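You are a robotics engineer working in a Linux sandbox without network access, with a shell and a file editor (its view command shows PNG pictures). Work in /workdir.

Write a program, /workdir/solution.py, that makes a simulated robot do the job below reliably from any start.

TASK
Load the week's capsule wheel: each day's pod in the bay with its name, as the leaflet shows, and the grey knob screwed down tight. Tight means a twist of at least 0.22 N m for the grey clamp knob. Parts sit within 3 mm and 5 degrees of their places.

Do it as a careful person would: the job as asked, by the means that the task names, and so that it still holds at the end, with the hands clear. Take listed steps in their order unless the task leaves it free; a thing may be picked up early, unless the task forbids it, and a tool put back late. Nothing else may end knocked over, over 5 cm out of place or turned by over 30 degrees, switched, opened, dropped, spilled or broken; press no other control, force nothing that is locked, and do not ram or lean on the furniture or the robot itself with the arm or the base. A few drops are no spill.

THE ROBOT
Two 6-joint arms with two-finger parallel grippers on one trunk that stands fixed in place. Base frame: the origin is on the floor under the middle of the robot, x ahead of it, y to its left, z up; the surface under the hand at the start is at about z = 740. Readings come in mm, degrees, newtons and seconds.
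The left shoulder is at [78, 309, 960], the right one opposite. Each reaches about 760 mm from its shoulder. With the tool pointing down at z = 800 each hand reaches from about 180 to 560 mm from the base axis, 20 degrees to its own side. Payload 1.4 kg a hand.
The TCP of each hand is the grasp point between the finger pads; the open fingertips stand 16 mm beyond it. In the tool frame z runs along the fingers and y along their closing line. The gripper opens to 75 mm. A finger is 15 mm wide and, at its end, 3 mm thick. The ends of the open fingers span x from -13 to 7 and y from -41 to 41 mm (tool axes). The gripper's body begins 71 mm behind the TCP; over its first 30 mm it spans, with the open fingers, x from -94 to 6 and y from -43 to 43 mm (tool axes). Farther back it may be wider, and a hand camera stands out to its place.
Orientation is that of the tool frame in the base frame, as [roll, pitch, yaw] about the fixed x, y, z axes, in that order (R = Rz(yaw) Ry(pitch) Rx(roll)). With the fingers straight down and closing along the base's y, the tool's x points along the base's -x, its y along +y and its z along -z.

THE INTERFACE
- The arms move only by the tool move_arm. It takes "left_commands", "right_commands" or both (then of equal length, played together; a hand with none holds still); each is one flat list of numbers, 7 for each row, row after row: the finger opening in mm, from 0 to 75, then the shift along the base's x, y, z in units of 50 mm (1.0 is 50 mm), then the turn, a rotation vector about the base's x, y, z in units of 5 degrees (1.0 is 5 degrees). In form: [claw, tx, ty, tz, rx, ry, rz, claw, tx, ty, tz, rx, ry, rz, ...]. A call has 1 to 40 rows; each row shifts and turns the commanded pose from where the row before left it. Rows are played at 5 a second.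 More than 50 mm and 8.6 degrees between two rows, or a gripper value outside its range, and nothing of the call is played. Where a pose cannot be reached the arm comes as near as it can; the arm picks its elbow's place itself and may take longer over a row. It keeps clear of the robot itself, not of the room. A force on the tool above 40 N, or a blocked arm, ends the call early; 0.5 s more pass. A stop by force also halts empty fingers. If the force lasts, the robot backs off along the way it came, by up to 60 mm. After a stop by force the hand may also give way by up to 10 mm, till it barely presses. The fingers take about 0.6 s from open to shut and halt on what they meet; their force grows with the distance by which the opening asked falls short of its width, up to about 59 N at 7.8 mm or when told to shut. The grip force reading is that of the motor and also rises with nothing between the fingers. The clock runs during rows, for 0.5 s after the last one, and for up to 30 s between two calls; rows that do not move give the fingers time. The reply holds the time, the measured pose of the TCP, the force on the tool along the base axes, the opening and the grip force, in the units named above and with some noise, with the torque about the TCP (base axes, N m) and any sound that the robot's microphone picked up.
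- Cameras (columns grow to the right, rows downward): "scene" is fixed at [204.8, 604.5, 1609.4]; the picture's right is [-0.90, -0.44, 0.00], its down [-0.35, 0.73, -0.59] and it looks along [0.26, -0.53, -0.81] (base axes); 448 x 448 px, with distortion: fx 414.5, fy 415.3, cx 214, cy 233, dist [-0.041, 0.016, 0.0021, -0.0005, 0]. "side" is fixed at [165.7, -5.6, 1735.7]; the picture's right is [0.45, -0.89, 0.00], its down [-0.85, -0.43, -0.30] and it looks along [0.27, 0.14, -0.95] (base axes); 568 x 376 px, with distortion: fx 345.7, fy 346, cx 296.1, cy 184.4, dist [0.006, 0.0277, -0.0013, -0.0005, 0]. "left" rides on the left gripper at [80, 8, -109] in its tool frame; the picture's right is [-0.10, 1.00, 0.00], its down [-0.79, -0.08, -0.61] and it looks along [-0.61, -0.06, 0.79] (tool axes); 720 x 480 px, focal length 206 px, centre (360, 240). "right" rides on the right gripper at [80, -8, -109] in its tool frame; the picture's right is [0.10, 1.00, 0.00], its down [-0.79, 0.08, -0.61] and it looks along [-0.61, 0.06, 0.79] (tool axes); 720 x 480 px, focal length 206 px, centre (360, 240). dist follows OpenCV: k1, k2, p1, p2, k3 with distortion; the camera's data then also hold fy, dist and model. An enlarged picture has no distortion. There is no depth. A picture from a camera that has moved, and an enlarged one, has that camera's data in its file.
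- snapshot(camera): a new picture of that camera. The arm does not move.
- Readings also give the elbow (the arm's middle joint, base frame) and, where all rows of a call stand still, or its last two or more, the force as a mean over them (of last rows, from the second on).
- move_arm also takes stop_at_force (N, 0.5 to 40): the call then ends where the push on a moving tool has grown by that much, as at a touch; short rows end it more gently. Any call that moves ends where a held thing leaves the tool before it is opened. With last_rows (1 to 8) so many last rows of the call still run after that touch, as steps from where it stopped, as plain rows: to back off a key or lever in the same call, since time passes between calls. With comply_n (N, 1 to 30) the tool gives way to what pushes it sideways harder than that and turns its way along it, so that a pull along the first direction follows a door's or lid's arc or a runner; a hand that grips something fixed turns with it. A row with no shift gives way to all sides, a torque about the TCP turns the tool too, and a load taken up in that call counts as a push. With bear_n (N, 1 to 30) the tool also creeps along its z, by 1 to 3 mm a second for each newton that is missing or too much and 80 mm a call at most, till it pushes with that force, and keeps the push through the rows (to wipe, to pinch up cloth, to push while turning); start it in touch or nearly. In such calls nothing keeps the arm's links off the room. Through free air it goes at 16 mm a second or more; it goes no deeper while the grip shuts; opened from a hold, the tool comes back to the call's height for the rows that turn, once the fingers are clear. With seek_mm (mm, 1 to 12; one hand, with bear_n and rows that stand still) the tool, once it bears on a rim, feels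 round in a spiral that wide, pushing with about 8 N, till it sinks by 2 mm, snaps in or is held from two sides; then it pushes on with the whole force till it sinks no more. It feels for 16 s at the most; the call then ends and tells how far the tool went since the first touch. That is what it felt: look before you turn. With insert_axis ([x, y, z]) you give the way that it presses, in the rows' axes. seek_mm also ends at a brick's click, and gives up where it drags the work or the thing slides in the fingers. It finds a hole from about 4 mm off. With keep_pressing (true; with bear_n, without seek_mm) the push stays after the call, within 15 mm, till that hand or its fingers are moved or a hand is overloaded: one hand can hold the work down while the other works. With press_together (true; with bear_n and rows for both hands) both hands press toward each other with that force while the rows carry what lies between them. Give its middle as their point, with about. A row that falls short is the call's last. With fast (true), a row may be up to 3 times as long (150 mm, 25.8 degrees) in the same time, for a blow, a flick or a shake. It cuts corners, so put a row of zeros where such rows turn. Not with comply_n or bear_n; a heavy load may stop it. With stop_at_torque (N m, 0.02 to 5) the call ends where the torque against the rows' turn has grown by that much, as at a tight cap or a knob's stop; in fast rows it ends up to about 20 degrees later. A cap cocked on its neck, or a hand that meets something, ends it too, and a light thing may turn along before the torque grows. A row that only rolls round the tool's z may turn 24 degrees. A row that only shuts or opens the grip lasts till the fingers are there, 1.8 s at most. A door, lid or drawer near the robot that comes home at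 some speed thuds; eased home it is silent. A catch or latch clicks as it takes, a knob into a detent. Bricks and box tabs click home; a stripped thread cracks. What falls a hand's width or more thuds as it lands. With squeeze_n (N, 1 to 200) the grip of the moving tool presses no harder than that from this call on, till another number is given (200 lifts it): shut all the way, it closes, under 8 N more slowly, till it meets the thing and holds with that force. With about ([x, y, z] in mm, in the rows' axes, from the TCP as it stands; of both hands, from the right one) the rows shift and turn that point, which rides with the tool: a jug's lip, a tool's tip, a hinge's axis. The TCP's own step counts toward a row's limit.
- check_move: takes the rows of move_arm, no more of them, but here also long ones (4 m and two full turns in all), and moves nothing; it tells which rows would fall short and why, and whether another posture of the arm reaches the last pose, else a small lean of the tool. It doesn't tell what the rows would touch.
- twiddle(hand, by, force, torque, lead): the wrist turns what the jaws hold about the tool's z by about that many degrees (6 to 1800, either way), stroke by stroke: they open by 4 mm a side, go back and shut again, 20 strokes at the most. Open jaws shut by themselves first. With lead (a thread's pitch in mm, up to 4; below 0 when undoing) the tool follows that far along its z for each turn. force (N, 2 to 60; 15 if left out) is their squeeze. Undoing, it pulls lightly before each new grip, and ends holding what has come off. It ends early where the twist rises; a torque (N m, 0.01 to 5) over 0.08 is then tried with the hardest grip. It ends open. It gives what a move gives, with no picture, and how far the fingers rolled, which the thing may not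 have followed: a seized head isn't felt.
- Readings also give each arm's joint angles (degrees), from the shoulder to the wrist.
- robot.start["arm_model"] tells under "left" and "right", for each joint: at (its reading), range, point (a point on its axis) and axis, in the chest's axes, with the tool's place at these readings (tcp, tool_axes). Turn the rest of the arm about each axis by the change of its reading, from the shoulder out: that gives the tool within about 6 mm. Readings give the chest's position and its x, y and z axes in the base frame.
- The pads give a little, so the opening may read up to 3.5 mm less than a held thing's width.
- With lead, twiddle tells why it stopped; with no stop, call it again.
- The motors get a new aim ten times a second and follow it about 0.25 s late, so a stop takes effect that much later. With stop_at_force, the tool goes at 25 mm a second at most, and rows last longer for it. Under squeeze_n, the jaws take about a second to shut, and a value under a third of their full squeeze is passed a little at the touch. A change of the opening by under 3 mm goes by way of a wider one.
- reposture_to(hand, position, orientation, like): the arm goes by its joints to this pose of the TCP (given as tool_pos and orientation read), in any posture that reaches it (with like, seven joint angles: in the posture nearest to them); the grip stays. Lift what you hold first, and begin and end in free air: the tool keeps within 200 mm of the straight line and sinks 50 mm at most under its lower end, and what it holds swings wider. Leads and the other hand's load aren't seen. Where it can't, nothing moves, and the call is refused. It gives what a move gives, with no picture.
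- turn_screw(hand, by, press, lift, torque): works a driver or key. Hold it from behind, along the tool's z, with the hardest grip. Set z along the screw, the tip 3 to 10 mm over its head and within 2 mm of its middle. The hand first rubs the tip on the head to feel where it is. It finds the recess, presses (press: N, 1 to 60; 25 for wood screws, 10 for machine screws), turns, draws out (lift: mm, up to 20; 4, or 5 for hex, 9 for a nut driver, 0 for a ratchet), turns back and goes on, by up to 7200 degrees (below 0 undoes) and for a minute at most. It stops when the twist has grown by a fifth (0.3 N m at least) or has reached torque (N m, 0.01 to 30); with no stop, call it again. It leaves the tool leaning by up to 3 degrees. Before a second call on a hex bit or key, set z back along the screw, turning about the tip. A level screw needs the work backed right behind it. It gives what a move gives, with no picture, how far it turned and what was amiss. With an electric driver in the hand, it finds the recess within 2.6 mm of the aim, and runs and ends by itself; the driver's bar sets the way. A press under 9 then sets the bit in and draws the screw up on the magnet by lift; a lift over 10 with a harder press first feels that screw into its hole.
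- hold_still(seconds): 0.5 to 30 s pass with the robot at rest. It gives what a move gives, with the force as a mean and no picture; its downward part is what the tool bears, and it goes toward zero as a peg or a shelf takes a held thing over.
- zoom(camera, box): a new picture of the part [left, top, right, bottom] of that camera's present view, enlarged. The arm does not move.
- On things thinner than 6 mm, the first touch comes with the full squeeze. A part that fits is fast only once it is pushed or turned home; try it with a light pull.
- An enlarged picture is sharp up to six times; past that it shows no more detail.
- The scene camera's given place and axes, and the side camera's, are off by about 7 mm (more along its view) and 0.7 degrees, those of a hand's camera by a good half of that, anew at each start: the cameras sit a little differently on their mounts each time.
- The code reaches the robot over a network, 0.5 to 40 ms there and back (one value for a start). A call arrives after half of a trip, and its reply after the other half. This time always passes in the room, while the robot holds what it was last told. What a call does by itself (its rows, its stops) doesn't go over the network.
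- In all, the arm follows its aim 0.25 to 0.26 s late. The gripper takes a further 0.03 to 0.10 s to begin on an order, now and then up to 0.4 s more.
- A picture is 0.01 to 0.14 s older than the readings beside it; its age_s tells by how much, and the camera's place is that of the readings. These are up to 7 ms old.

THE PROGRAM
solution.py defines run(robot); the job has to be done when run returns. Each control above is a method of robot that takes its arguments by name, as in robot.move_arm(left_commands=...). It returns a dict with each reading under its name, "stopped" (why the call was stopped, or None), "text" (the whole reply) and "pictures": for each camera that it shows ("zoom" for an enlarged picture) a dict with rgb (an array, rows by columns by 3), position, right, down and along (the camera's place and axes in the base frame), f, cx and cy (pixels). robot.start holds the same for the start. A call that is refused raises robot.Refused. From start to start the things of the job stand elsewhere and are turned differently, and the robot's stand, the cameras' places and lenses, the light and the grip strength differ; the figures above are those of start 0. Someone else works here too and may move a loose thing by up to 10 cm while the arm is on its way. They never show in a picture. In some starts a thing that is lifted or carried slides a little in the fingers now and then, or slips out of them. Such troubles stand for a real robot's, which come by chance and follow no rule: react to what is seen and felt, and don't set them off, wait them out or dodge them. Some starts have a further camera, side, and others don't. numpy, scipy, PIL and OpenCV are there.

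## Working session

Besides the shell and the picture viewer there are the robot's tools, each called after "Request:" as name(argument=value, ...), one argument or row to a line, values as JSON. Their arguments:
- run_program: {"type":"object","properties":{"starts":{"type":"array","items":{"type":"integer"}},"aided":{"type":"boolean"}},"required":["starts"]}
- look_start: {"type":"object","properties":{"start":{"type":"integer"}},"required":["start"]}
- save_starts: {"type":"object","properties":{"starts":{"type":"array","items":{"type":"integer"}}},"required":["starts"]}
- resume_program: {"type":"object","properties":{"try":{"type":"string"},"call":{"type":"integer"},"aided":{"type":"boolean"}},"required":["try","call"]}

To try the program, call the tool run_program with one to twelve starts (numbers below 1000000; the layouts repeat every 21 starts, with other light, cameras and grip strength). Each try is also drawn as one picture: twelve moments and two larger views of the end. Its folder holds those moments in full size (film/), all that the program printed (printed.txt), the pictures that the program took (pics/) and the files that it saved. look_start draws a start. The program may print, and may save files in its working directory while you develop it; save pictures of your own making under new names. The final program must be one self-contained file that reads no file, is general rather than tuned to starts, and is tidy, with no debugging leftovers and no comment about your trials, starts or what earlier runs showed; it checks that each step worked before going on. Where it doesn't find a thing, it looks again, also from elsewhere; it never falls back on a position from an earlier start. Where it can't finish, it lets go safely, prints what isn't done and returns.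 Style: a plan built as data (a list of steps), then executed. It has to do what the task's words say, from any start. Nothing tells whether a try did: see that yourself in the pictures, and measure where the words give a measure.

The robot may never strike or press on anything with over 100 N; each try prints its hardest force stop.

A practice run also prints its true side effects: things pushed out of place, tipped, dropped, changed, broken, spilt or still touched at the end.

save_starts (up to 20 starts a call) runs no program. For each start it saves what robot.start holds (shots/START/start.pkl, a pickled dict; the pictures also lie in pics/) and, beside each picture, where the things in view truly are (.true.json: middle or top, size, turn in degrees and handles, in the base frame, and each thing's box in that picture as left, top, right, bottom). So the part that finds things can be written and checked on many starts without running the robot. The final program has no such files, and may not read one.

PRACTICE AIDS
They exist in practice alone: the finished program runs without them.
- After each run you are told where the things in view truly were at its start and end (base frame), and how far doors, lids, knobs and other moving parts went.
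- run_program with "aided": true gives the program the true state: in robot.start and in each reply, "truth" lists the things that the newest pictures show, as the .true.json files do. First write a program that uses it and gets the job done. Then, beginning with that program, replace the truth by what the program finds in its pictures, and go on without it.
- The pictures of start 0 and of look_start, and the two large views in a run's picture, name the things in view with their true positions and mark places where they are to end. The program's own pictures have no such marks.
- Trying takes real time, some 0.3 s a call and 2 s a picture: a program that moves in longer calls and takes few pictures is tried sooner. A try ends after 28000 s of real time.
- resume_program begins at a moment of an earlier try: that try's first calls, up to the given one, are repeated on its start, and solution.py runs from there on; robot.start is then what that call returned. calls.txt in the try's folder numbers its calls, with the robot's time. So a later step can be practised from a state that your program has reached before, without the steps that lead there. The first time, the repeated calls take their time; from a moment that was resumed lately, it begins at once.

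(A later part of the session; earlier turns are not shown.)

```bash
cd /workdir; cat src/a_*.py src/b_*.py src/c_*.py src/e_*.py
```

```text
import collections
import contextlib
import functools
import itertools

import cv2
import numpy as np
from scipy.ndimage import gaussian_filter1d, map_coordinates
from scipy.optimize import least_squares
from scipy.spatial import ConvexHull
from scipy.spatial.transform import Rotation


# ---------------------------------------------------------------- poses (4 x 4, mm, degrees)

def turn(axis, degrees):
    """Rotation matrices about a coordinate axis (0, 1 or 2), for one angle or an array."""
    angle = np.radians(np.asarray(degrees, float))
    i, j = (axis + 1) % 3, (axis + 2) % 3
    out = np.zeros(angle.shape + (3, 3))
    out[..., axis, axis] = 1
    out[..., i, i] = out[..., j, j] = np.cos(angle)
    out[..., j, i] = np.sin(angle)
    out[..., i, j] = -np.sin(angle)
    return out


def pose(position=(0, 0, 0), rotation=np.eye(3)):
    position = np.asarray(position, float)
    out = np.zeros(np.broadcast_shapes(position.shape[:-1], rotation.shape[:-2]) + (4, 4))
    out[..., :3, :3], out[..., :3, 3], out[..., 3, 3] = rotation, position, 1
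    return out


def inv(T):
    back = np.swapaxes(T[..., :3, :3], -1, -2)
    return pose(-(back @ T[..., :3, 3:])[..., 0], back)


def apply(T, points):
    return np.asarray(points, float) @ np.swapaxes(T[..., :3, :3], -1, -2) + (
        T[:3, 3] if T.ndim == 2 else T[..., None, :3, 3])


def shifted(T, shift):
    out = np.array(T)
    out[..., :3, 3] += shift
    return out


def spin(vector):
    return Rotation.from_rotvec(vector, degrees=True).as_matrix()


def gap(a, b):
    """The shift and the rotation vector that take pose a to pose b, as six numbers."""
    twist = Rotation.from_matrix(b[:3, :3] @ a[:3, :3].T).as_rotvec(degrees=True)
    return np.r_[b[:3, 3] - a[:3, 3], twist]


def nudged(T, step):
    """Pose T after the six-number step (see gap)."""
    return pose(T[:3, 3] + step[:3], spin(step[3:]) @ T[:3, :3])


def motion(step):
    return nudged(np.eye(4), step)


def norm(vector):
    return np.linalg.norm(vector, axis=-1)


def unit(vector):
    return vector / np.maximum(norm(vector), 1e-9)[..., None]


def tilt_of(T):
    return np.degrees(np.arccos(np.clip(T[..., 2, 2], -1, 1)))


def heading_of(T):
    return np.degrees(np.arctan2(T[..., 1, 0], T[..., 0, 0]))


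# ---------------------------------------------------------------- the arm's kinematics

class Linkage:
    """Joints: heading, shoulder, elbow, wrist pitch, wrist swing and roll."""

    def __init__(self, model, chest):
        point, at = np.array(model["point"]), np.array(model["at"])
        axis, tool_axes = np.array(model["axis"]), np.array(model["tool_axes"])
        self.base = np.r_[point[0, :2], point[1, 2]] + chest
        self.offset = norm(point[1, :2] - point[0, :2])
        self.upper, self.fore = norm(point[3] - point[1]), norm(point[4] - point[3])
        bend = np.arccos((point[3] - point[1]) @ (point[4] - point[3]) / self.upper / self.fore)
        self.crank = at[3] - np.degrees(bend)
        wrist = point[5] + axis[5] * ((point[6] - point[5]) @ axis[5])
        self.neck = norm(wrist - point[4])
        self.tool = tool_axes @ (np.array(model["tcp"]) - wrist)
        limits = np.array(model["range"])[[0, 1, 3, 4, 5, 6]]
        limits[0] = -110, 110
        limits[2, 0] = self.crank + 10
        limits[4] -= limits[4].mean()
        self.limits = limits

    def frames(self, q):
        """The shoulder, elbow, wrist pitch and wrist centre points, and the tool's pose."""
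        q = np.asarray(q, float)
        heading = turn(2, q[..., 0])
        pitch = q[..., 1] + q[..., 2] + q[..., 3]
        points = [self.base + self.offset * heading[..., 0]]
        for length, angle in ((self.upper, q[..., 1]), (self.fore, q[..., 1] + q[..., 2] - self.crank),
                              (self.neck, pitch)):
            points.append(points[-1] + length * (heading @ turn(1, angle))[..., 2])
        rotation = heading @ turn(1, pitch) @ turn(0, q[..., 4]) @ turn(2, q[..., 5])
        return points, pose(points[-1] + rotation @ self.tool, rotation)

    def forward(self, q):
        return self.frames(q)[1]

    def levers(self, q):
        """The lever of the hand's weight about each joint, in units of 100 mm."""
        heights = apply(self.forward(q + np.r_[np.zeros((1, 6)), np.eye(6)]), [(-40, 0, -110)])[:, 0, 2]
        return np.degrees(heights[0] - heights[1:]) / 100

    def inverse(self, T, zero=0.0):
        """Joint angles for tool poses, and how many degrees they keep from their limits."""
        wrist = T[..., :3, 3] - T[..., :3, :3] @ self.tool - self.base
        heading = np.degrees(np.arctan2(wrist[..., 1], wrist[..., 0]))
        M = turn(2, -heading) @ T[..., :3, :3]
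        pitch = np.arctan2(M[..., 0, 2], M[..., 2, 2]) % (2 * np.pi)
        swing = -np.arcsin(np.clip(M[..., 1, 2], -1, 1))
        roll = np.arctan2(M[..., 1, 0], M[..., 1, 1])
        out = norm(wrist[..., :2]) - self.offset - self.neck * np.sin(pitch)
        up = wrist[..., 2] - self.neck * np.cos(pitch)
        span = np.hypot(out, up)
        cosine = (span ** 2 - self.upper ** 2 - self.fore ** 2) / (2 * self.upper * self.fore)
        bend = np.arccos(np.clip(cosine, -1, 1))
        shoulder = np.arctan2(out, up) - np.arctan2(self.fore * np.sin(bend),
                                                    self.upper + self.fore * np.cos(bend))
        elbow = bend + np.radians(self.crank)
        q = np.degrees(np.stack([np.radians(heading), shoulder, elbow, pitch - shoulder - elbow,
                                 swing, roll], -1)) - zero
        room = np.minimum(q - self.limits[:, 0], self.limits[:, 1] - q).min(-1)
        return q, room - np.maximum(span - self.upper - self.fore, 0)


# ---------------------------------------------------------------- convex solids

class Solid:
    """A convex body, given by its corners and the planes of its faces."""

    def __init__(self, corners, planes=None):
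        self.corners = np.asarray(corners, float)
        if planes is None:
            planes = np.unique(ConvexHull(self.corners).equations.round(5), axis=0)
        self.planes = planes

    def moved(self, T):
        return Solid(apply(T, self.corners), self.planes @ inv(T))

    def distance(self, points):
        """How far points lie outside the body (a lower bound); below zero inside it."""
        return (points @ self.planes[:, :3].T + self.planes[:, 3]).max(-1)

    def hides(self, eye, points, margin=0.0):
        """Whether the body, grown by the margin, lies between the eye and each point."""
        height = self.planes[:, :3] @ eye + self.planes[:, 3] - margin
        rate = (points - eye) @ self.planes[:, :3].T
        crossing = -height / np.where(np.abs(rate) < 1e-9, 1e-9, rate)
        enter = np.where(rate < 0, crossing, 0).max(-1)
        return enter < np.minimum(np.where(rate >= 0, crossing, 1).min(-1), 1)


def ring(radius, z, count, phase=0.0):
    angle = np.radians(phase + 360 * np.arange(count) / count)
    return np.c_[radius * np.cos(angle), radius * np.sin(angle), np.full(count, float(z))]


def cylinder(radius, low, high, count=16):
    return Solid(np.r_[ring(radius, low, count), ring(radius, high, count)])


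def box(low, high):
    return Solid(list(itertools.product(*zip(low, high))))


def along(start, end, spacing, inset=0.0):
    """Evenly spaced points on a segment, kept the inset away from its ends."""
    length = norm(end - start)
    steps = np.linspace(inset, length - inset, max(2, int((length - 2 * inset) / spacing) + 1))
    return start + steps[:, None] * (end - start) / length


# ---------------------------------------------------------------- pictures and edge fitting

class View:
    """One picture as a pinhole view; its camera's stated pose is only roughly right."""

    def __init__(self, picture):
        rgb, self.focal = np.asarray(picture["rgb"], np.uint8), float(picture["f"])
        self.centre = np.array([picture["cx"], picture["cy"]]) - 0.5
        if picture.get("dist") is not None:
            lens = np.array([[self.focal, 0, self.centre[0]], [0, self.focal, self.centre[1]], [0, 0, 1]])
            rgb = cv2.undistort(rgb, lens, np.asarray(picture["dist"], float))
        self.rgb = rgb.astype(np.float32)
        self.size = np.array(rgb.shape[1::-1])
        axes = np.column_stack([picture["right"], picture["down"], picture["along"]])
        self.stated = pose(picture["position"], Rotation.from_matrix(axes).as_matrix())

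    def pixels(self, points):
        return points[..., :2] / np.maximum(points[..., 2:], 1e-3) * self.focal + self.centre

    def rays(self, pixels):
        flat = (np.asarray(pixels, float) - self.centre) / self.focal
        return unit(np.concatenate([flat, np.ones_like(flat[..., :1])], -1))

    def shows(self, points, border=3):
        pixels = self.pixels(points)
        return (points[..., 2] > 5) & ((pixels > border) & (pixels < self.size - 1 - border)).all(-1)

    def colours(self, pixels):
        spots = pixels.astype(np.float32).reshape(len(pixels), -1, 2)
        found = cv2.remap(self.rgb, spots, None, cv2.INTER_LINEAR, borderMode=cv2.BORDER_REPLICATE)
        return found.reshape(pixels.shape[:-1] + (3,))


def in_sight(view, points, blockers):
    """Which points the view shows past the blockers (solids with margins), all in the camera's frame."""
    keep = view.shows(points)
    for solid, margin in blockers:
        keep &= ~solid.hides(np.zeros(3), points, margin)
    return keep


class Edges:
    """Sample points on a thing's edges, each with its direction, the side that faces away
    from the face it bounds, and the kind of contrast to expect there."""

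    def __init__(self, points, tangents, outwards, kinds):
        self.points = points
        self.tangents = np.broadcast_to(tangents, points.shape)
        self.outwards = np.broadcast_to(outwards, points.shape)
        self.kinds = np.broadcast_to(kinds, len(points))

    def __getitem__(self, keep):
        return Edges(self.points[keep], self.tangents[keep], self.outwards[keep], self.kinds[keep])

    @staticmethod
    def join(parts):
        return Edges(*(np.concatenate([getattr(part, name) for part in parts])
                       for name in ("points", "tangents", "outwards", "kinds")))

    def seen(self, view, T, blockers):
        return self[in_sight(view, apply(T, self.points), blockers)]

    def project(self, view, T):
        """Pixels, outward normals in the picture, and pixels per mm."""
        points = apply(T, self.points)
        pixels = view.pixels(points)
        tangents = unit(view.pixels(apply(T, self.points + 0.2 * self.tangents)) - pixels)
        normals = tangents[:, ::-1] * [1, -1]
        outwards = view.pixels(apply(T, self.points + 0.2 * self.outwards)) - pixels
        normals *= np.where((normals * outwards).sum(-1) < 0, -1, 1)[:, None]
        return pixels, normals, view.focal / points[:, 2]


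DARKER, LIGHTER, EITHER, OUTLINE = range(4)


def edge_strength(view, edges, T, reach, blur):
    """Each sample's evidence of an edge, at steps of pixels along its normal."""
    pixels, normals, scale = edges.project(view, T)
    scale = np.median(scale)
    blur = max(1.0, blur * scale)
    pitch = max(0.5, blur / 2)
    count = int(np.ceil(max(reach * scale, 2.5) / pitch))
    steps = pitch * np.arange(-count - 5, count + 6)
    sideways = np.linspace(-1, 1, 5) * max(1.5, 0.8 * scale)
    spots = (pixels[:, None, None] + steps[:, None, None] * normals[:, None, None]
             + sideways[:, None] * (normals[:, ::-1] * [1, -1])[:, None, None])
    colours = view.colours(spots).mean(2)
    light = colours.mean(-1)
    slope = gaussian_filter1d(light, blur / pitch, axis=1, order=1) / (
        gaussian_filter1d(light, blur / pitch, axis=1) + 25)
    chroma = colours / (light[..., None] + 15)
    vivid = norm(gaussian_filter1d(chroma, blur / pitch, axis=1, order=1))
    strength = np.choose(edges.kinds[:, None], [-slope, slope, np.abs(slope), vivid + 0.3 * np.abs(slope)])
    return pixels, normals, steps[4:-4], strength[:, 4:-4] * 2.5 * blur / pitch


def match_edges(view, edges, T, reach, blur):
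    """Where the picture shows each sample's edge, with a weight from 0 to 1."""
    pixels, normals, steps, strength = edge_strength(view, edges, T, reach, blur)
    inner = strength[:, 1:-1]
    peaks = np.where((inner >= strength[:, :-2]) & (inner > strength[:, 2:]), inner, 0)
    weights = peaks / (peaks + 0.1) * (peaks > 0.025)
    best = (np.sqrt(np.maximum(peaks, 0)) * np.exp(-0.7 * (steps[1:-1] / steps[-1]) ** 2)).argmax(1)
    rows = np.arange(len(best))
    before, at, after = (strength[rows, best + i] for i in range(3))
    between = np.clip(0.5 * (before - after) / np.minimum(before - 2 * at + after, -1e-9), -1, 1)
    offsets = steps[best + 1] + between * (steps[1] - steps[0])
    return pixels + offsets[:, None] * normals, normals, weights[rows, best]


class Fit:
    """A thing's fitted pose in the camera's frame, the share of its edges that agree with it,
    and the covariance of the pose's error (a step in the thing's own axes)."""

    def __init__(self, T, share=0.0, count=0, covariance=None):
        self.pose, self.share, self.count, self.covariance = T, share, count, covariance


def fit_edges(view, guess, edges_of, blockers, spread, reaches):
    """Refine a pose until the thing's edges lie on the picture's. The spread (six numbers, in
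    the thing's own axes) tells how far the guess may be off; each reach is one round's search."""
    T, prior = guess, np.diag(1 / np.square(np.asarray(spread, float)))
    for reach in reaches:
        edges = edges_of(inv(T)[:3, 3]).seen(view, T, blockers)
        if len(edges.points) < 12:
            return Fit(guess)
        found, normals, weights = match_edges(view, edges, T, reach, reach / 8)
        for tolerance in (reach, reach / 2, reach / 3, reach / 4):
            points = apply(T, edges.points)
            scale = view.focal / points[:, 2]
            misses = ((found - view.pixels(points)) * normals).sum(-1)
            pull = np.c_[normals, -(normals * points[:, :2]).sum(-1) / points[:, 2]] * scale[:, None]
            pull = pull @ T[:3, :3]
            jacobian = np.c_[pull, np.radians(np.cross(edges.points, pull))]
            trust = weights / (1 + (misses / np.maximum(tolerance * scale, 0.8)) ** 2) ** 2
            noise = np.maximum(1.5, 0.3 * reach * scale)
            information = jacobian.T @ (jacobian * (trust / noise ** 2)[:, None]) + prior
            drift = gap(np.eye(4), inv(guess) @ T)
            step = np.linalg.solve(information, jacobian.T @ (trust * misses / noise ** 2) - prior @ drift)
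            T = T @ motion(step)
    agree = (weights > 0) & (np.abs(misses) < np.maximum(0.5 * scale, 1.2))
    return Fit(T, agree.mean(), agree.sum(), np.linalg.inv(information))


def best_shift(view, T, edges, shifts, blur):
    """The pose, among T moved by the shifts (own axes), whose edges best meet the picture's."""
    _, normals, scale = edges.project(view, T)
    sigma = max(1.0, blur * np.median(scale))
    slopes = np.gradient(np.log(cv2.GaussianBlur(view.rgb, (0, 0), sigma) + 25), axis=(1, 0))
    pixels = view.pixels(apply(T, edges.points + shifts[:, None])).astype(np.float32)
    slope = 2.5 * sigma * sum(cv2.remap(slopes[i], pixels, None, cv2.INTER_LINEAR) * normals[:, i:i + 1] for i in (0, 1))
    light = slope.mean(-1)
    strength = np.choose(edges.kinds, [-light, light, np.abs(light), np.abs(slope).max(-1)])
    return T @ pose(shifts[(strength / (np.abs(strength) + 0.15)).sum(1).argmax()])


def grid(reach, spacing):
    steps = np.arange(-reach, reach + 1e-6, spacing)
    return np.array([(x, y, 0) for x in steps for y in steps])
```

```bash
cd /workdir; cat src/f_*.py src/g_*.py
```

```text
# ---------------------------------------------------------------- the gripper (tool frame)

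PAD = np.array([-3.0, 0.0, 8.0])  # the middle of the part of a finger that grips
WIDE, NARROW = 75.0, 10.0  # openings; narrow fingers hide less of the table
FINGER_SECTIONS = ((16, -7, 2.5), (-13, -31, 7.5), (-62, -73, 28))  # z, back edge's x, thickness
FINGER_FRONT = 6.5
HOUSING = box((-94, -62, -105), (8, 62, -62))


def finger_solids(opening):
    return [Solid([(x, side * (opening / 2 + y), z) for z, back, thickness in sections
                   for x in (back, FINGER_FRONT) for y in (0, thickness)])
            for side in (1, -1) for sections in (FINGER_SECTIONS[:2], FINGER_SECTIONS[1:])]


def gripper_cloud(opening, camera):
    """Points on the fingers, the housing, the wrist and the camera, for clearance checks."""
    levels, backs, thicknesses = np.array(FINGER_SECTIONS[::-1]).T
    points = []
    for z in (16, 9, 2, -6, -14, -24, -36, -49, -62):
        back, thickness = np.interp(z, levels, backs), np.interp(z, levels, thicknesses)
        points += [(x, side * (opening / 2 + y), z) for x in np.linspace(back, FINGER_FRONT, 4)
                   for side in (1, -1) for y in (0, thickness)]
    points += itertools.product((-94, -60, -26, 8), (-62, -20, 20, 62), (-64, -100))
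    wrist = [ring(36, z, 8) + (-44, 0, 0) for z in (-130, -170)]
    lens = camera[:3, 3] + (box((-12, -12, -23), (12, 12, 1)).corners @ camera[:3, :3].T)
    stalk = along(np.array([0, 0, -120.0]), lens.mean(0), 20)
    return np.vstack([points, *wrist, lens, stalk])


def finger_edges(opening):
    """The fingers' outline as the hand's camera sees it."""
    outline = (((6.3, 2.3, 15), (6.3, 7.5, -14), 1, 1.3), ((6.3, 7.5, -14), (6.3, 23.4, -51), 1, 2),
               ((6.3, 0, 15), (-6.7, 0, 15), -1, 1.5), ((-6.7, 0, 15), (-39.9, 1.3, -25), -1, 2))
    parts = []
    for side in (1, -1):
        place = lambda point: (np.array(point) + (0, opening / 2, 0)) * (1, side, 1)
        for start, end, facing, spacing in outline:
            start, end = place(start), place(end)
            parts.append(Edges(along(start, end, spacing, 3), unit(end - start), (0, side * facing, 0), LIGHTER))
        parts.append(Edges(along(place((5.9, 0, 15)), place((5.9, 2.3, 15)), 0.4, 0.5),
                           (0, 1, 0), (0, 0, 1), LIGHTER))
    return Edges.join(parts)


# ---------------------------------------------------------------- the wheel and its board
# The wheel's frame is the world frame: its origin is on the board under the stud, and
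# Monday's bay, marked by two red dots, lies along -x. The week runs clockwise from there.

UP = np.array([0.0, 0.0, 1.0])
BAY_ANGLE = 360 / 7
WHEEL_RADIUS, BAY_FLOOR, WALL_TOP, POD_TOP, STUD_TOP = 100.0, 14.0, 22.0, 42.0, 56.0
BOARD_LOW, BOARD_HIGH, TABLE = np.array([-110, -315]), np.array([210, 315]), -12.0
TABLE_HEIGHT = 740.0  # over the floor
POST = [cylinder(9, 0, 38, 8), cylinder(4.2, 0, STUD_TOP, 8)]
WHEEL = [cylinder(WHEEL_RADIUS + 1, 0, BAY_FLOOR), Solid(np.r_[ring(84, 0, 7), ring(84, WALL_TOP, 7)]), *POST]
SURFACES = [box((-1000, -1500, -100), (1000, 1500, TABLE)), box((*BOARD_LOW, TABLE), (*BOARD_HIGH, 0))]
PIN = cylinder(5, 0, 6, 6).moved(pose((70, 170, 0)))
LEAFLET = Solid([(x, y, z) for y in (-330, 330) for x, z in ((222, TABLE), (700, TABLE), (400, 330))])
RED_DOTS = np.array([turn(2, 180 + angle) @ (89.5, 0, BAY_FLOOR) for angle in (-16.5, 16.5)])


def wall_edges():
    inner, outer = (ring(apothem / np.cos(np.pi / 7), WALL_TOP, 7) for apothem in (29.9, 74))
    parts = []
    for i in range(7):
        for start, end in ((inner[i], inner[i - 1]), (outer[i], outer[i - 1]), (inner[i], outer[i])):
            tangent = unit(end - start)
            for outward in (np.cross(tangent, UP), np.cross(UP, tangent)):
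                parts.append(Edges(along(start, end, 4, 4) + 1.4 * outward, tangent, outward, DARKER))
    return Edges.join(parts)


WALL_EDGES = wall_edges()


def rim_edges(eye):
    outward = ring(1, 0, 140)
    sight = eye - ring(WHEEL_RADIUS, BAY_FLOOR, 140)
    chamfer_hidden = -(sight * outward).sum(-1) > sight[:, 2]
    rim = np.where(chamfer_hidden[:, None], (WHEEL_RADIUS - 2) * outward + BAY_FLOOR * UP,
                   WHEEL_RADIUS * outward + (BAY_FLOOR - 2) * UP)
    return Edges(rim, np.cross(UP, outward), outward, DARKER)


def wheel_edges(eye):
    return Edges.join([WALL_EDGES, rim_edges(eye)])


# ---------------------------------------------------------------- the loose parts

class Grips:
    """Ways to hold a part: the tool's pose in the part's frame, the width held, and a cost."""

    def __init__(self, poses, widths, costs):
        self.poses, self.widths, self.costs = np.array(poses), np.array(widths), np.array(costs)

    @classmethod
    def around(cls, families):
        """For each closing line, the hand coming from every side, either way round."""
        grips = []
        for closing, zero, width, cost, pad_at in families:
            for sign, pitch in itertools.product((1, -1), range(0, 360, 5)):
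                approach = spin(pitch * np.array(closing)) @ zero
                across = sign * np.array(closing)
                rotation = np.column_stack([np.cross(across, approach), across, approach])
                grips.append((pose(pad_at(approach) - rotation @ PAD, rotation), width, cost))
        return cls(*zip(*grips))


class Part:
    """A loose thing: where it is, how well it was seen there (1 is well enough), and the grips that failed."""

    def __init__(self):
        self.pose, self.certainty, self.placed, self.bad_picks, self.bad_fits = None, 0.0, False, [], []

    def is_home(self, T, camera):
        """Whether T is in its place, allowing for what the camera misjudges along its line of sight."""
        miss, sight = gap(self.home_near(T), T), (T - camera)[:3, 3]
        miss[:3] -= np.clip(miss[:3] @ sight / (sight @ sight), -0.02, 0.02) * sight
        return norm(miss[:3]) < 3 and norm(miss[3:]) < 5

    def settle(self, T):
        self.pose, self.placed = self.home_near(T), True


class Pod(Part):
    """Origin in the middle, x toward the long face, z toward the lid with the day's name."""

    HALF, DEPTH = 14.0, 40
    HEEL, LEANS = np.array([-20, 0, -10]), np.array([0, 3, 6, 9, 12])  # into a far bay it goes heel first
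    PLAN = np.array([(20, -32.4, 0), (20, 32.4, 0), (-20, 13.15, 0), (-20, -13.15, 0)])
    SIDES = unit(np.roll(PLAN, -1, 0) - PLAN)
    NORMALS = np.cross(SIDES, UP)
    solids = [Solid(np.r_[PLAN + HALF * UP, PLAN - HALF * UP])]
    cloud = np.vstack([along(a, b, 9) + z * UP for a, b in zip(PLAN, np.roll(PLAN, -1, 0)) for z in (-14, 14)])
    radius, spread, least_share = 40.0, (10, 10, 10, 6, 6, 6), 0.6
    rests = [np.eye(3), turn(0, 180), turn(1, 90), *(turn(1, 90) @ turn(2, s * (90 + BAY_ANGLE / 2)) for s in (1, -1))]

    def __init__(self, day, index, hue, hue_spread, saturation):
        super().__init__()
        self.name, self.hue, self.hue_spread, self.saturation = day + " pod", hue, hue_spread, saturation
        self.goal = pose(rotation=turn(2, 180 - index * BAY_ANGLE)) @ pose((52, 0, BAY_FLOOR + self.HALF))
        self.goals = self.goal @ pose(self.HEEL, turn(1, -self.LEANS)) @ pose(-self.HEEL)

    def home_near(self, T):
        return self.goal

    @classmethod
    def edges(cls, eye):
        """The outline and the creases of the rounded prism; its body is a little inside its lid."""
        parts = []

        def add(start, end, first, second, rounding, inset, spacing):
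            tangent, corner = unit(end - start), (first + second) / (1 + first @ second)
            points = along(start, end, spacing, 2 + rounding) - rounding * corner - inset
            sight = unit(eye - points.mean(0))
            if (first @ sight) * (second @ sight) < 0:
                outward = unit(np.cross(tangent, sight))
                outward *= np.sign(outward @ corner)
                parts.append(Edges(points + rounding * outward, tangent, outward, OUTLINE))
            elif first[2] > 0 and min(first @ sight, second @ sight) > 0.2:
                parts.append(Edges(points + rounding * unit(corner), tangent, second - first, EITHER)[::2])

        for i, (start, normal) in enumerate(zip(cls.PLAN, cls.NORMALS)):
            end, before, lift = cls.PLAN[(i + 1) % 4], cls.NORMALS[i - 1], cls.HALF * UP
            add(start + lift, end + lift, UP, normal, 1.0, 0, 2)
            add(start - lift, end - lift, -UP, normal, 2.3, 0.5 * normal, 2)
            add(start - 15 * UP, start + 13 * UP, before, normal, 3.2, 0.5 * (before + normal) / (1 + before @ normal), 1.5)
        return Edges.join(parts)


def pod_grips():
    """Across the parallel faces, across lid and base, or across a slanted face and the far corner."""
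    high = lambda approach: -approach[2] * (19 - 11 * approach[2] ** 2) * UP
    families = [((1, 0, 0), -UP, Pod.DEPTH, 0.0, lambda approach: high(approach) - 6 * approach * (0, 1, 0)),
                ((0, 0, 1), (1, 0, 0), 28, 0.3, lambda approach: (3, 0, 0) - 11 * approach)]
    for normal, corner in ((Pod.NORMALS[1], Pod.PLAN[0]), (Pod.NORMALS[3], Pod.PLAN[1])):
        middle = 0.94 * corner + 28 * normal
        families.append((normal, -UP, 57, 0.4, lambda approach, at=middle: at + high(approach)))
    return Grips.around(families)


Pod.grips = pod_grips()
WEEK = [  # each day's hue, how far that may stray, and its least saturation
    ("Monday", 3, 14, 0.45), ("Tuesday", 25, 10, 0.52), ("Wednesday", 50, 12, 0.5), ("Thursday", 130, 30, 0.3),
    ("Friday", 218, 14, 0.45), ("Saturday", 272, 24, 0.3), ("Sunday", 330, 19, 0.18)]
FIRST_TURN = 60  # given to the knob before the hand first lets it go


class Knob(Part):
    """Origin in the middle of the underside; a wide flange below a hub with a threaded hole."""

    FLANGE, HUB, TOP = 4.0, 15.25, 22.0
    LEAD_IN = 7.0  # how far it slides onto the stud before the thread takes
    name, radius, spread = "clamp knob", 40.0, (15, 15, 15, 6, 6, 0.01)
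    least_share = 0.45  # of its edges: it is as grey as the board
    solids = [cylinder(40, 0, FLANGE), cylinder(15.5, 0, TOP, 12)]
    cloud = np.r_[ring(40, 0, 24), ring(22, 0, 12), ring(15.5, TOP, 12)]
    rests = [np.eye(3)]
    goals = pose(STUD_TOP * UP, turn(2, range(0, 360, 15)))

    def __init__(self):
        super().__init__()
        self.grips = Grips.around([(turn(2, heading)[1], -UP, 30, 0.0, self.pad_at) for heading in range(0, 180, 15)])

    def home_near(self, T):
        """On the stud, anywhere from the start of the thread down."""
        return pose(np.clip(T[2, 3], POD_TOP - 1.5, STUD_TOP - self.LEAD_IN + 1) * UP, turn(2, heading_of(T)))

    @staticmethod
    def pad_at(approach):
        return (15 - 3 * approach[2]) * UP

    @classmethod
    def edges(cls, eye):
        outward = ring(1, 0, 96)
        tangents, parts = np.cross(UP, outward), []
        for radius, z, stride in ((cls.radius, cls.FLANGE, 1), (cls.HUB, cls.TOP, 2)):
            points = radius * outward + z * UP
            side_seen = (unit(eye - points) * outward).sum(-1) > 0.15
            parts.append(Edges(points, tangents, outward, np.where(side_seen, DARKER, OUTLINE))[::stride])
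        parts[0] = parts[0][~cls.solids[1].hides(eye, parts[0].points, 1)]
        parts.append(Edges(4.1 * outward + cls.TOP * UP, tangents, -outward, DARKER)[::4])
        return Edges.join(parts)


# ---------------------------------------------------------------- an arm with its camera

class Setback(Exception):
    """A step did not work out; the job looks again and starts that part anew."""


class Arm:
    """The joints' readings are off by degrees, so every look at the wheel refines a model of
    those errors (a Kalman filter). The poses that go in and out are true ones, in the world."""

    BASE, ZERO, SAG, TOOL, SLACK = (slice(6 * i, 6 * i + 6) for i in range(5))
    DOUBT = np.array([(40, 40, 12, 0.3, 0.3, 6), (1.5,) * 6, (0, 0.1, 0.1, 0.25, 0.2, 0),
                      (1.5, 1.5, 1.5, 0.5, 0.5, 0.5), (0.15, 0.06, 0.08, 0.1, 0.12, 0.1)]).ravel()
    USUAL_SAG = (0, 0.15, 0.15, 0.45, 0.3, 0)
    DRAG = np.array([0.14, 0.35, 0.3, 0.25, 0.25, 0.22])  # how far a moving joint trails its aim

    def __init__(self, robot, side):
        self.robot, self.side, self.reply = robot, side, robot.start
        self.linkage = Linkage(robot.start["arm_model"][side], np.array(robot.start["chest position"]))
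        self.wide = View(robot.start["pictures"][side])
        self.mount = inv(self.read) @ self.wide.stated
        self.aim, self.lead, self.claw = self.read, np.zeros(6), WIDE
        self.base = pose((TABLE - TABLE_HEIGHT) * UP)
        self.errors, self.doubt = np.zeros(30), np.diag(self.DOUBT ** 2)
        self.errors[self.SAG] = self.USUAL_SAG
        self.last_looked = self.joints
        self.white, self.knows_mount = np.ones(3), False
        self.find_fingers(self.wide)

    def reading(self, name):
        return np.asarray(self.reply[f"{self.side}_{name}"], float)

    @property
    def read(self):
        rotation = Rotation.from_euler("xyz", self.reading("orientation"), degrees=True)
        return pose(self.reading("tool_pos"), rotation.as_matrix())

    @property
    def joints(self):
        return self.linkage.inverse(self.read)[0]

    @property
    def width(self):
        return float(self.reading("grip_width"))

    @property
    def pose(self):
        return self.truly(self.joints, self.errors)

    @property
    def camera(self):
        return self.pose @ self.mount

    # The model of the errors

    def slack_left(self, q):
        return np.exp(-np.abs(q - self.last_looked) / 8)

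    def bend(self, q, errors):
        return errors[self.ZERO] + errors[self.SAG] * self.linkage.levers(q) + errors[self.SLACK] * self.slack_left(q)

    def truly(self, q, errors):
        tool = self.linkage.forward(q + self.bend(q, errors))
        return motion(errors[self.BASE]) @ self.base @ tool @ motion(errors[self.TOOL])

    def own(self, T):
        return inv(motion(self.errors[self.BASE]) @ self.base) @ T @ inv(motion(self.errors[self.TOOL]))

    def room(self, T):
        return self.linkage.inverse(self.own(T), self.errors[self.ZERO])[1]

    def joints_for(self, T):
        q = true = self.linkage.inverse(self.own(T))[0]
        for _ in range(3):
            q = true - self.bend(q, self.errors)
        return q

    def rebase(self, wheel):
        """Start anew from a wheel that was found at this pose in what was the world so far."""
        self.base = inv(wheel) @ motion(self.errors[self.BASE]) @ self.base
        self.errors[self.BASE] = 0
        self.doubt_wheel((40, 40, 0, 0, 0, 6))

    def doubt_wheel(self, miss=(1, 1, 0, 0, 0, 2)):
        """Allow for the wheel having slid on the board by about that much."""
        self.doubt[self.BASE, self.BASE] += np.diag(np.square(miss) * (1, 1, 0, 0, 0, 1))

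    def learn(self, wheel):
        """Take in a fit of the wheel, made from where the arm stands now."""
        q, kept = self.joints, np.ones(30)
        kept[self.SLACK] = self.slack_left(q)
        self.last_looked, self.errors = q, self.errors * kept
        self.doubt = self.doubt * np.outer(kept, kept) + np.diag((1 - kept ** 2) * self.DOUBT ** 2)
        self.doubt[self.SLACK, self.SLACK] += 0.05 ** 2 * np.eye(6)
        noise = wheel.covariance + np.diag(np.square([0.1, 0.1, 0.2, 0.08, 0.08, 0.05]))
        miss_of = lambda errors: gap(np.eye(4), self.truly(q, errors) @ self.mount @ wheel.pose)
        errors = self.errors
        for _ in range(3):
            miss = miss_of(errors)
            jacobian = np.array([miss_of(errors + 0.01 * step) - miss for step in np.eye(30)]).T / 0.01
            expected = jacobian @ self.doubt @ jacobian.T + noise
            if errors is self.errors and miss @ np.linalg.solve(expected, miss) > 30:
                self.doubt_wheel(miss)
            gain = self.doubt @ jacobian.T @ np.linalg.inv(jacobian @ self.doubt @ jacobian.T + noise)
            errors = self.errors - gain @ (miss + jacobian @ (self.errors - errors))
        self.errors, self.doubt = errors, self.doubt - gain @ jacobian @ self.doubt

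    # Moving

    def play(self, aims, still=1, **options):
        """Command these poses, one a row; returns why the arm stopped early, if it did."""
        aims = [*aims, *[aims[-1] if len(aims) else self.aim] * still]
        for first in range(0, len(aims), 40):
            chunk = aims[first:first + 40]
            steps = np.array([gap(a, b) for a, b in zip([self.aim, *chunk], chunk)])
            rows = np.c_[np.full(len(chunk), self.claw), steps[:, :3] / 50, steps[:, 3:] / 5]
            self.reply = self.robot.move_arm(**{f"{self.side}_commands": rows.ravel().tolist()}, **options)
            if self.reply["stopped"]:
                self.aim, self.lead = self.read, np.zeros(6)
                return self.reply["stopped"]
            self.aim = chunk[-1]

    @property
    def course(self):
        """Where the joints would stand with nothing in the way."""
        return self.linkage.inverse(self.aim)[0] - self.lead

    def follow(self, path, stride, **options):
        """Go through the joint angles of a path, by at most the stride (mm) a row, easing in and out.
        The aim leads each joint by what its friction takes."""
        path = np.array([self.course, *path])
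        fine = np.concatenate([np.linspace(a, b, 20, endpoint=False) for a, b in zip(path, path[1:])] + [path[-1:]])
        poses = self.linkage.forward(fine)
        steps = np.array([gap(a, b) for a, b in zip(poses, poses[1:])])
        rows = np.r_[0, np.cumsum(np.maximum(norm(steps[:, :3]) / stride, norm(steps[:, 3:]) / min(stride, 7.0)))]
        count = int(np.ceil(rows[-1])) + (rows[-1] > 1.5) + (rows[-1] == 0)
        pace = np.ones(count)
        pace[[0, -1]] = 0.5
        marks = rows[-1] * np.r_[0, np.cumsum(pace)] / pace.sum()
        courses, aims = np.stack([np.interp(marks, rows, q) for q in fine.T], -1), []
        for before, q in zip(courses, courses[1:]):
            self.lead = np.clip(self.lead + 1.5 * (q - before), -self.DRAG, self.DRAG)
            aims.append(self.linkage.forward(q + self.lead))
        return self.play(aims, **options)

    def trim(self):
        """The rows are relative, so the robot's aim drifts from ours; call this at rest in free air."""
        self.aim = nudged(self.aim, 0.25 * gap(self.linkage.forward(self.course), self.read))

    def glide(self, T, stride=15.0, **options):
        """Take the tool to T along a straight line."""
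        start = self.truly(self.course, self.errors)
        whole = gap(start, T)
        count = int(max(norm(whole[:3]) / 15, norm(whole[3:]) / 10)) + 1
        return self.follow([self.joints_for(nudged(start, whole * i / count)) for i in range(1, count + 1)], stride, **options)

    def shift(self, step, stride=10.0, **options):
        """Move the aim by a shift in the world's axes."""
        return self.glide(shifted(self.truly(self.course, self.errors), step), stride, **options)

    def approach(self, T, offset):
        """Come to T from T shifted by the offset, every joint from one side, so that friction
        leaves much the same error each time."""
        start, goal = self.joints_for(shifted(T, offset)), self.joints_for(T)
        run_up = start - 4 * self.DRAG * (np.abs(goal - start) < 1.2)
        rise = max(T[2, 3] + offset[2] - self.pose[2, 3], 0) / offset[2]
        self.stop_check(self.follow([self.joints_for(shifted(self.pose, rise * offset)), run_up], 12, still=0))
        self.stop_check(self.follow([start, goal], 5))

    def stop_check(self, why):
        if why:
            raise Setback(why)

    def relax(self):
        """Stop pushing on whatever the hand touches."""
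        self.follow([self.joints], 12)

    def set_claw(self, opening, **options):
        self.claw = float(opening)
        return self.play([], **options)

    # Looking

    def blockers(self):
        """The hand's own parts in its camera's frame, each with a margin."""
        return [(solid.moved(inv(self.mount)), 2.0) for solid in (*finger_solids(self.width), HOUSING)]

    def snapshot(self):
        return View(self.robot.snapshot(camera=self.side)["pictures"][self.side])

    def zoom(self, points):
        """An enlarged picture that holds these points of the world."""
        pixels = np.clip(self.wide.pixels(apply(inv(self.camera), points)), 0, self.wide.size)
        low, high = pixels.min(0), pixels.max(0)
        half = self.wide.size * np.clip(((high - low) / self.wide.size).max(), 1 / 6, 1) / 2
        middle = np.clip((low + high) / 2, half, self.wide.size - half)
        reply = self.robot.zoom(camera=self.side, box=np.r_[middle - half, middle + half].tolist())
        return View(reply["pictures"]["zoom"])

    def find_fingers(self, view):
        """Learn where the camera sits on the hand, from how it sees the open fingers."""
        edges, guess = finger_edges(self.width), inv(self.mount)
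        shifts = np.array(list(itertools.product(range(-12, 13, 2), range(-8, 9), range(-12, 13, 2))), float)
        fit = fit_edges(view, best_shift(view, guess, edges, shifts, 1.0), lambda eye: edges, [],
                        (8, 8, 8, 0.4, 0.4, 0.4), (3, 2, 1.5, 1))
        if fit.share > 0.6:
            self.mount, self.knows_mount = inv(fit.pose), True
```

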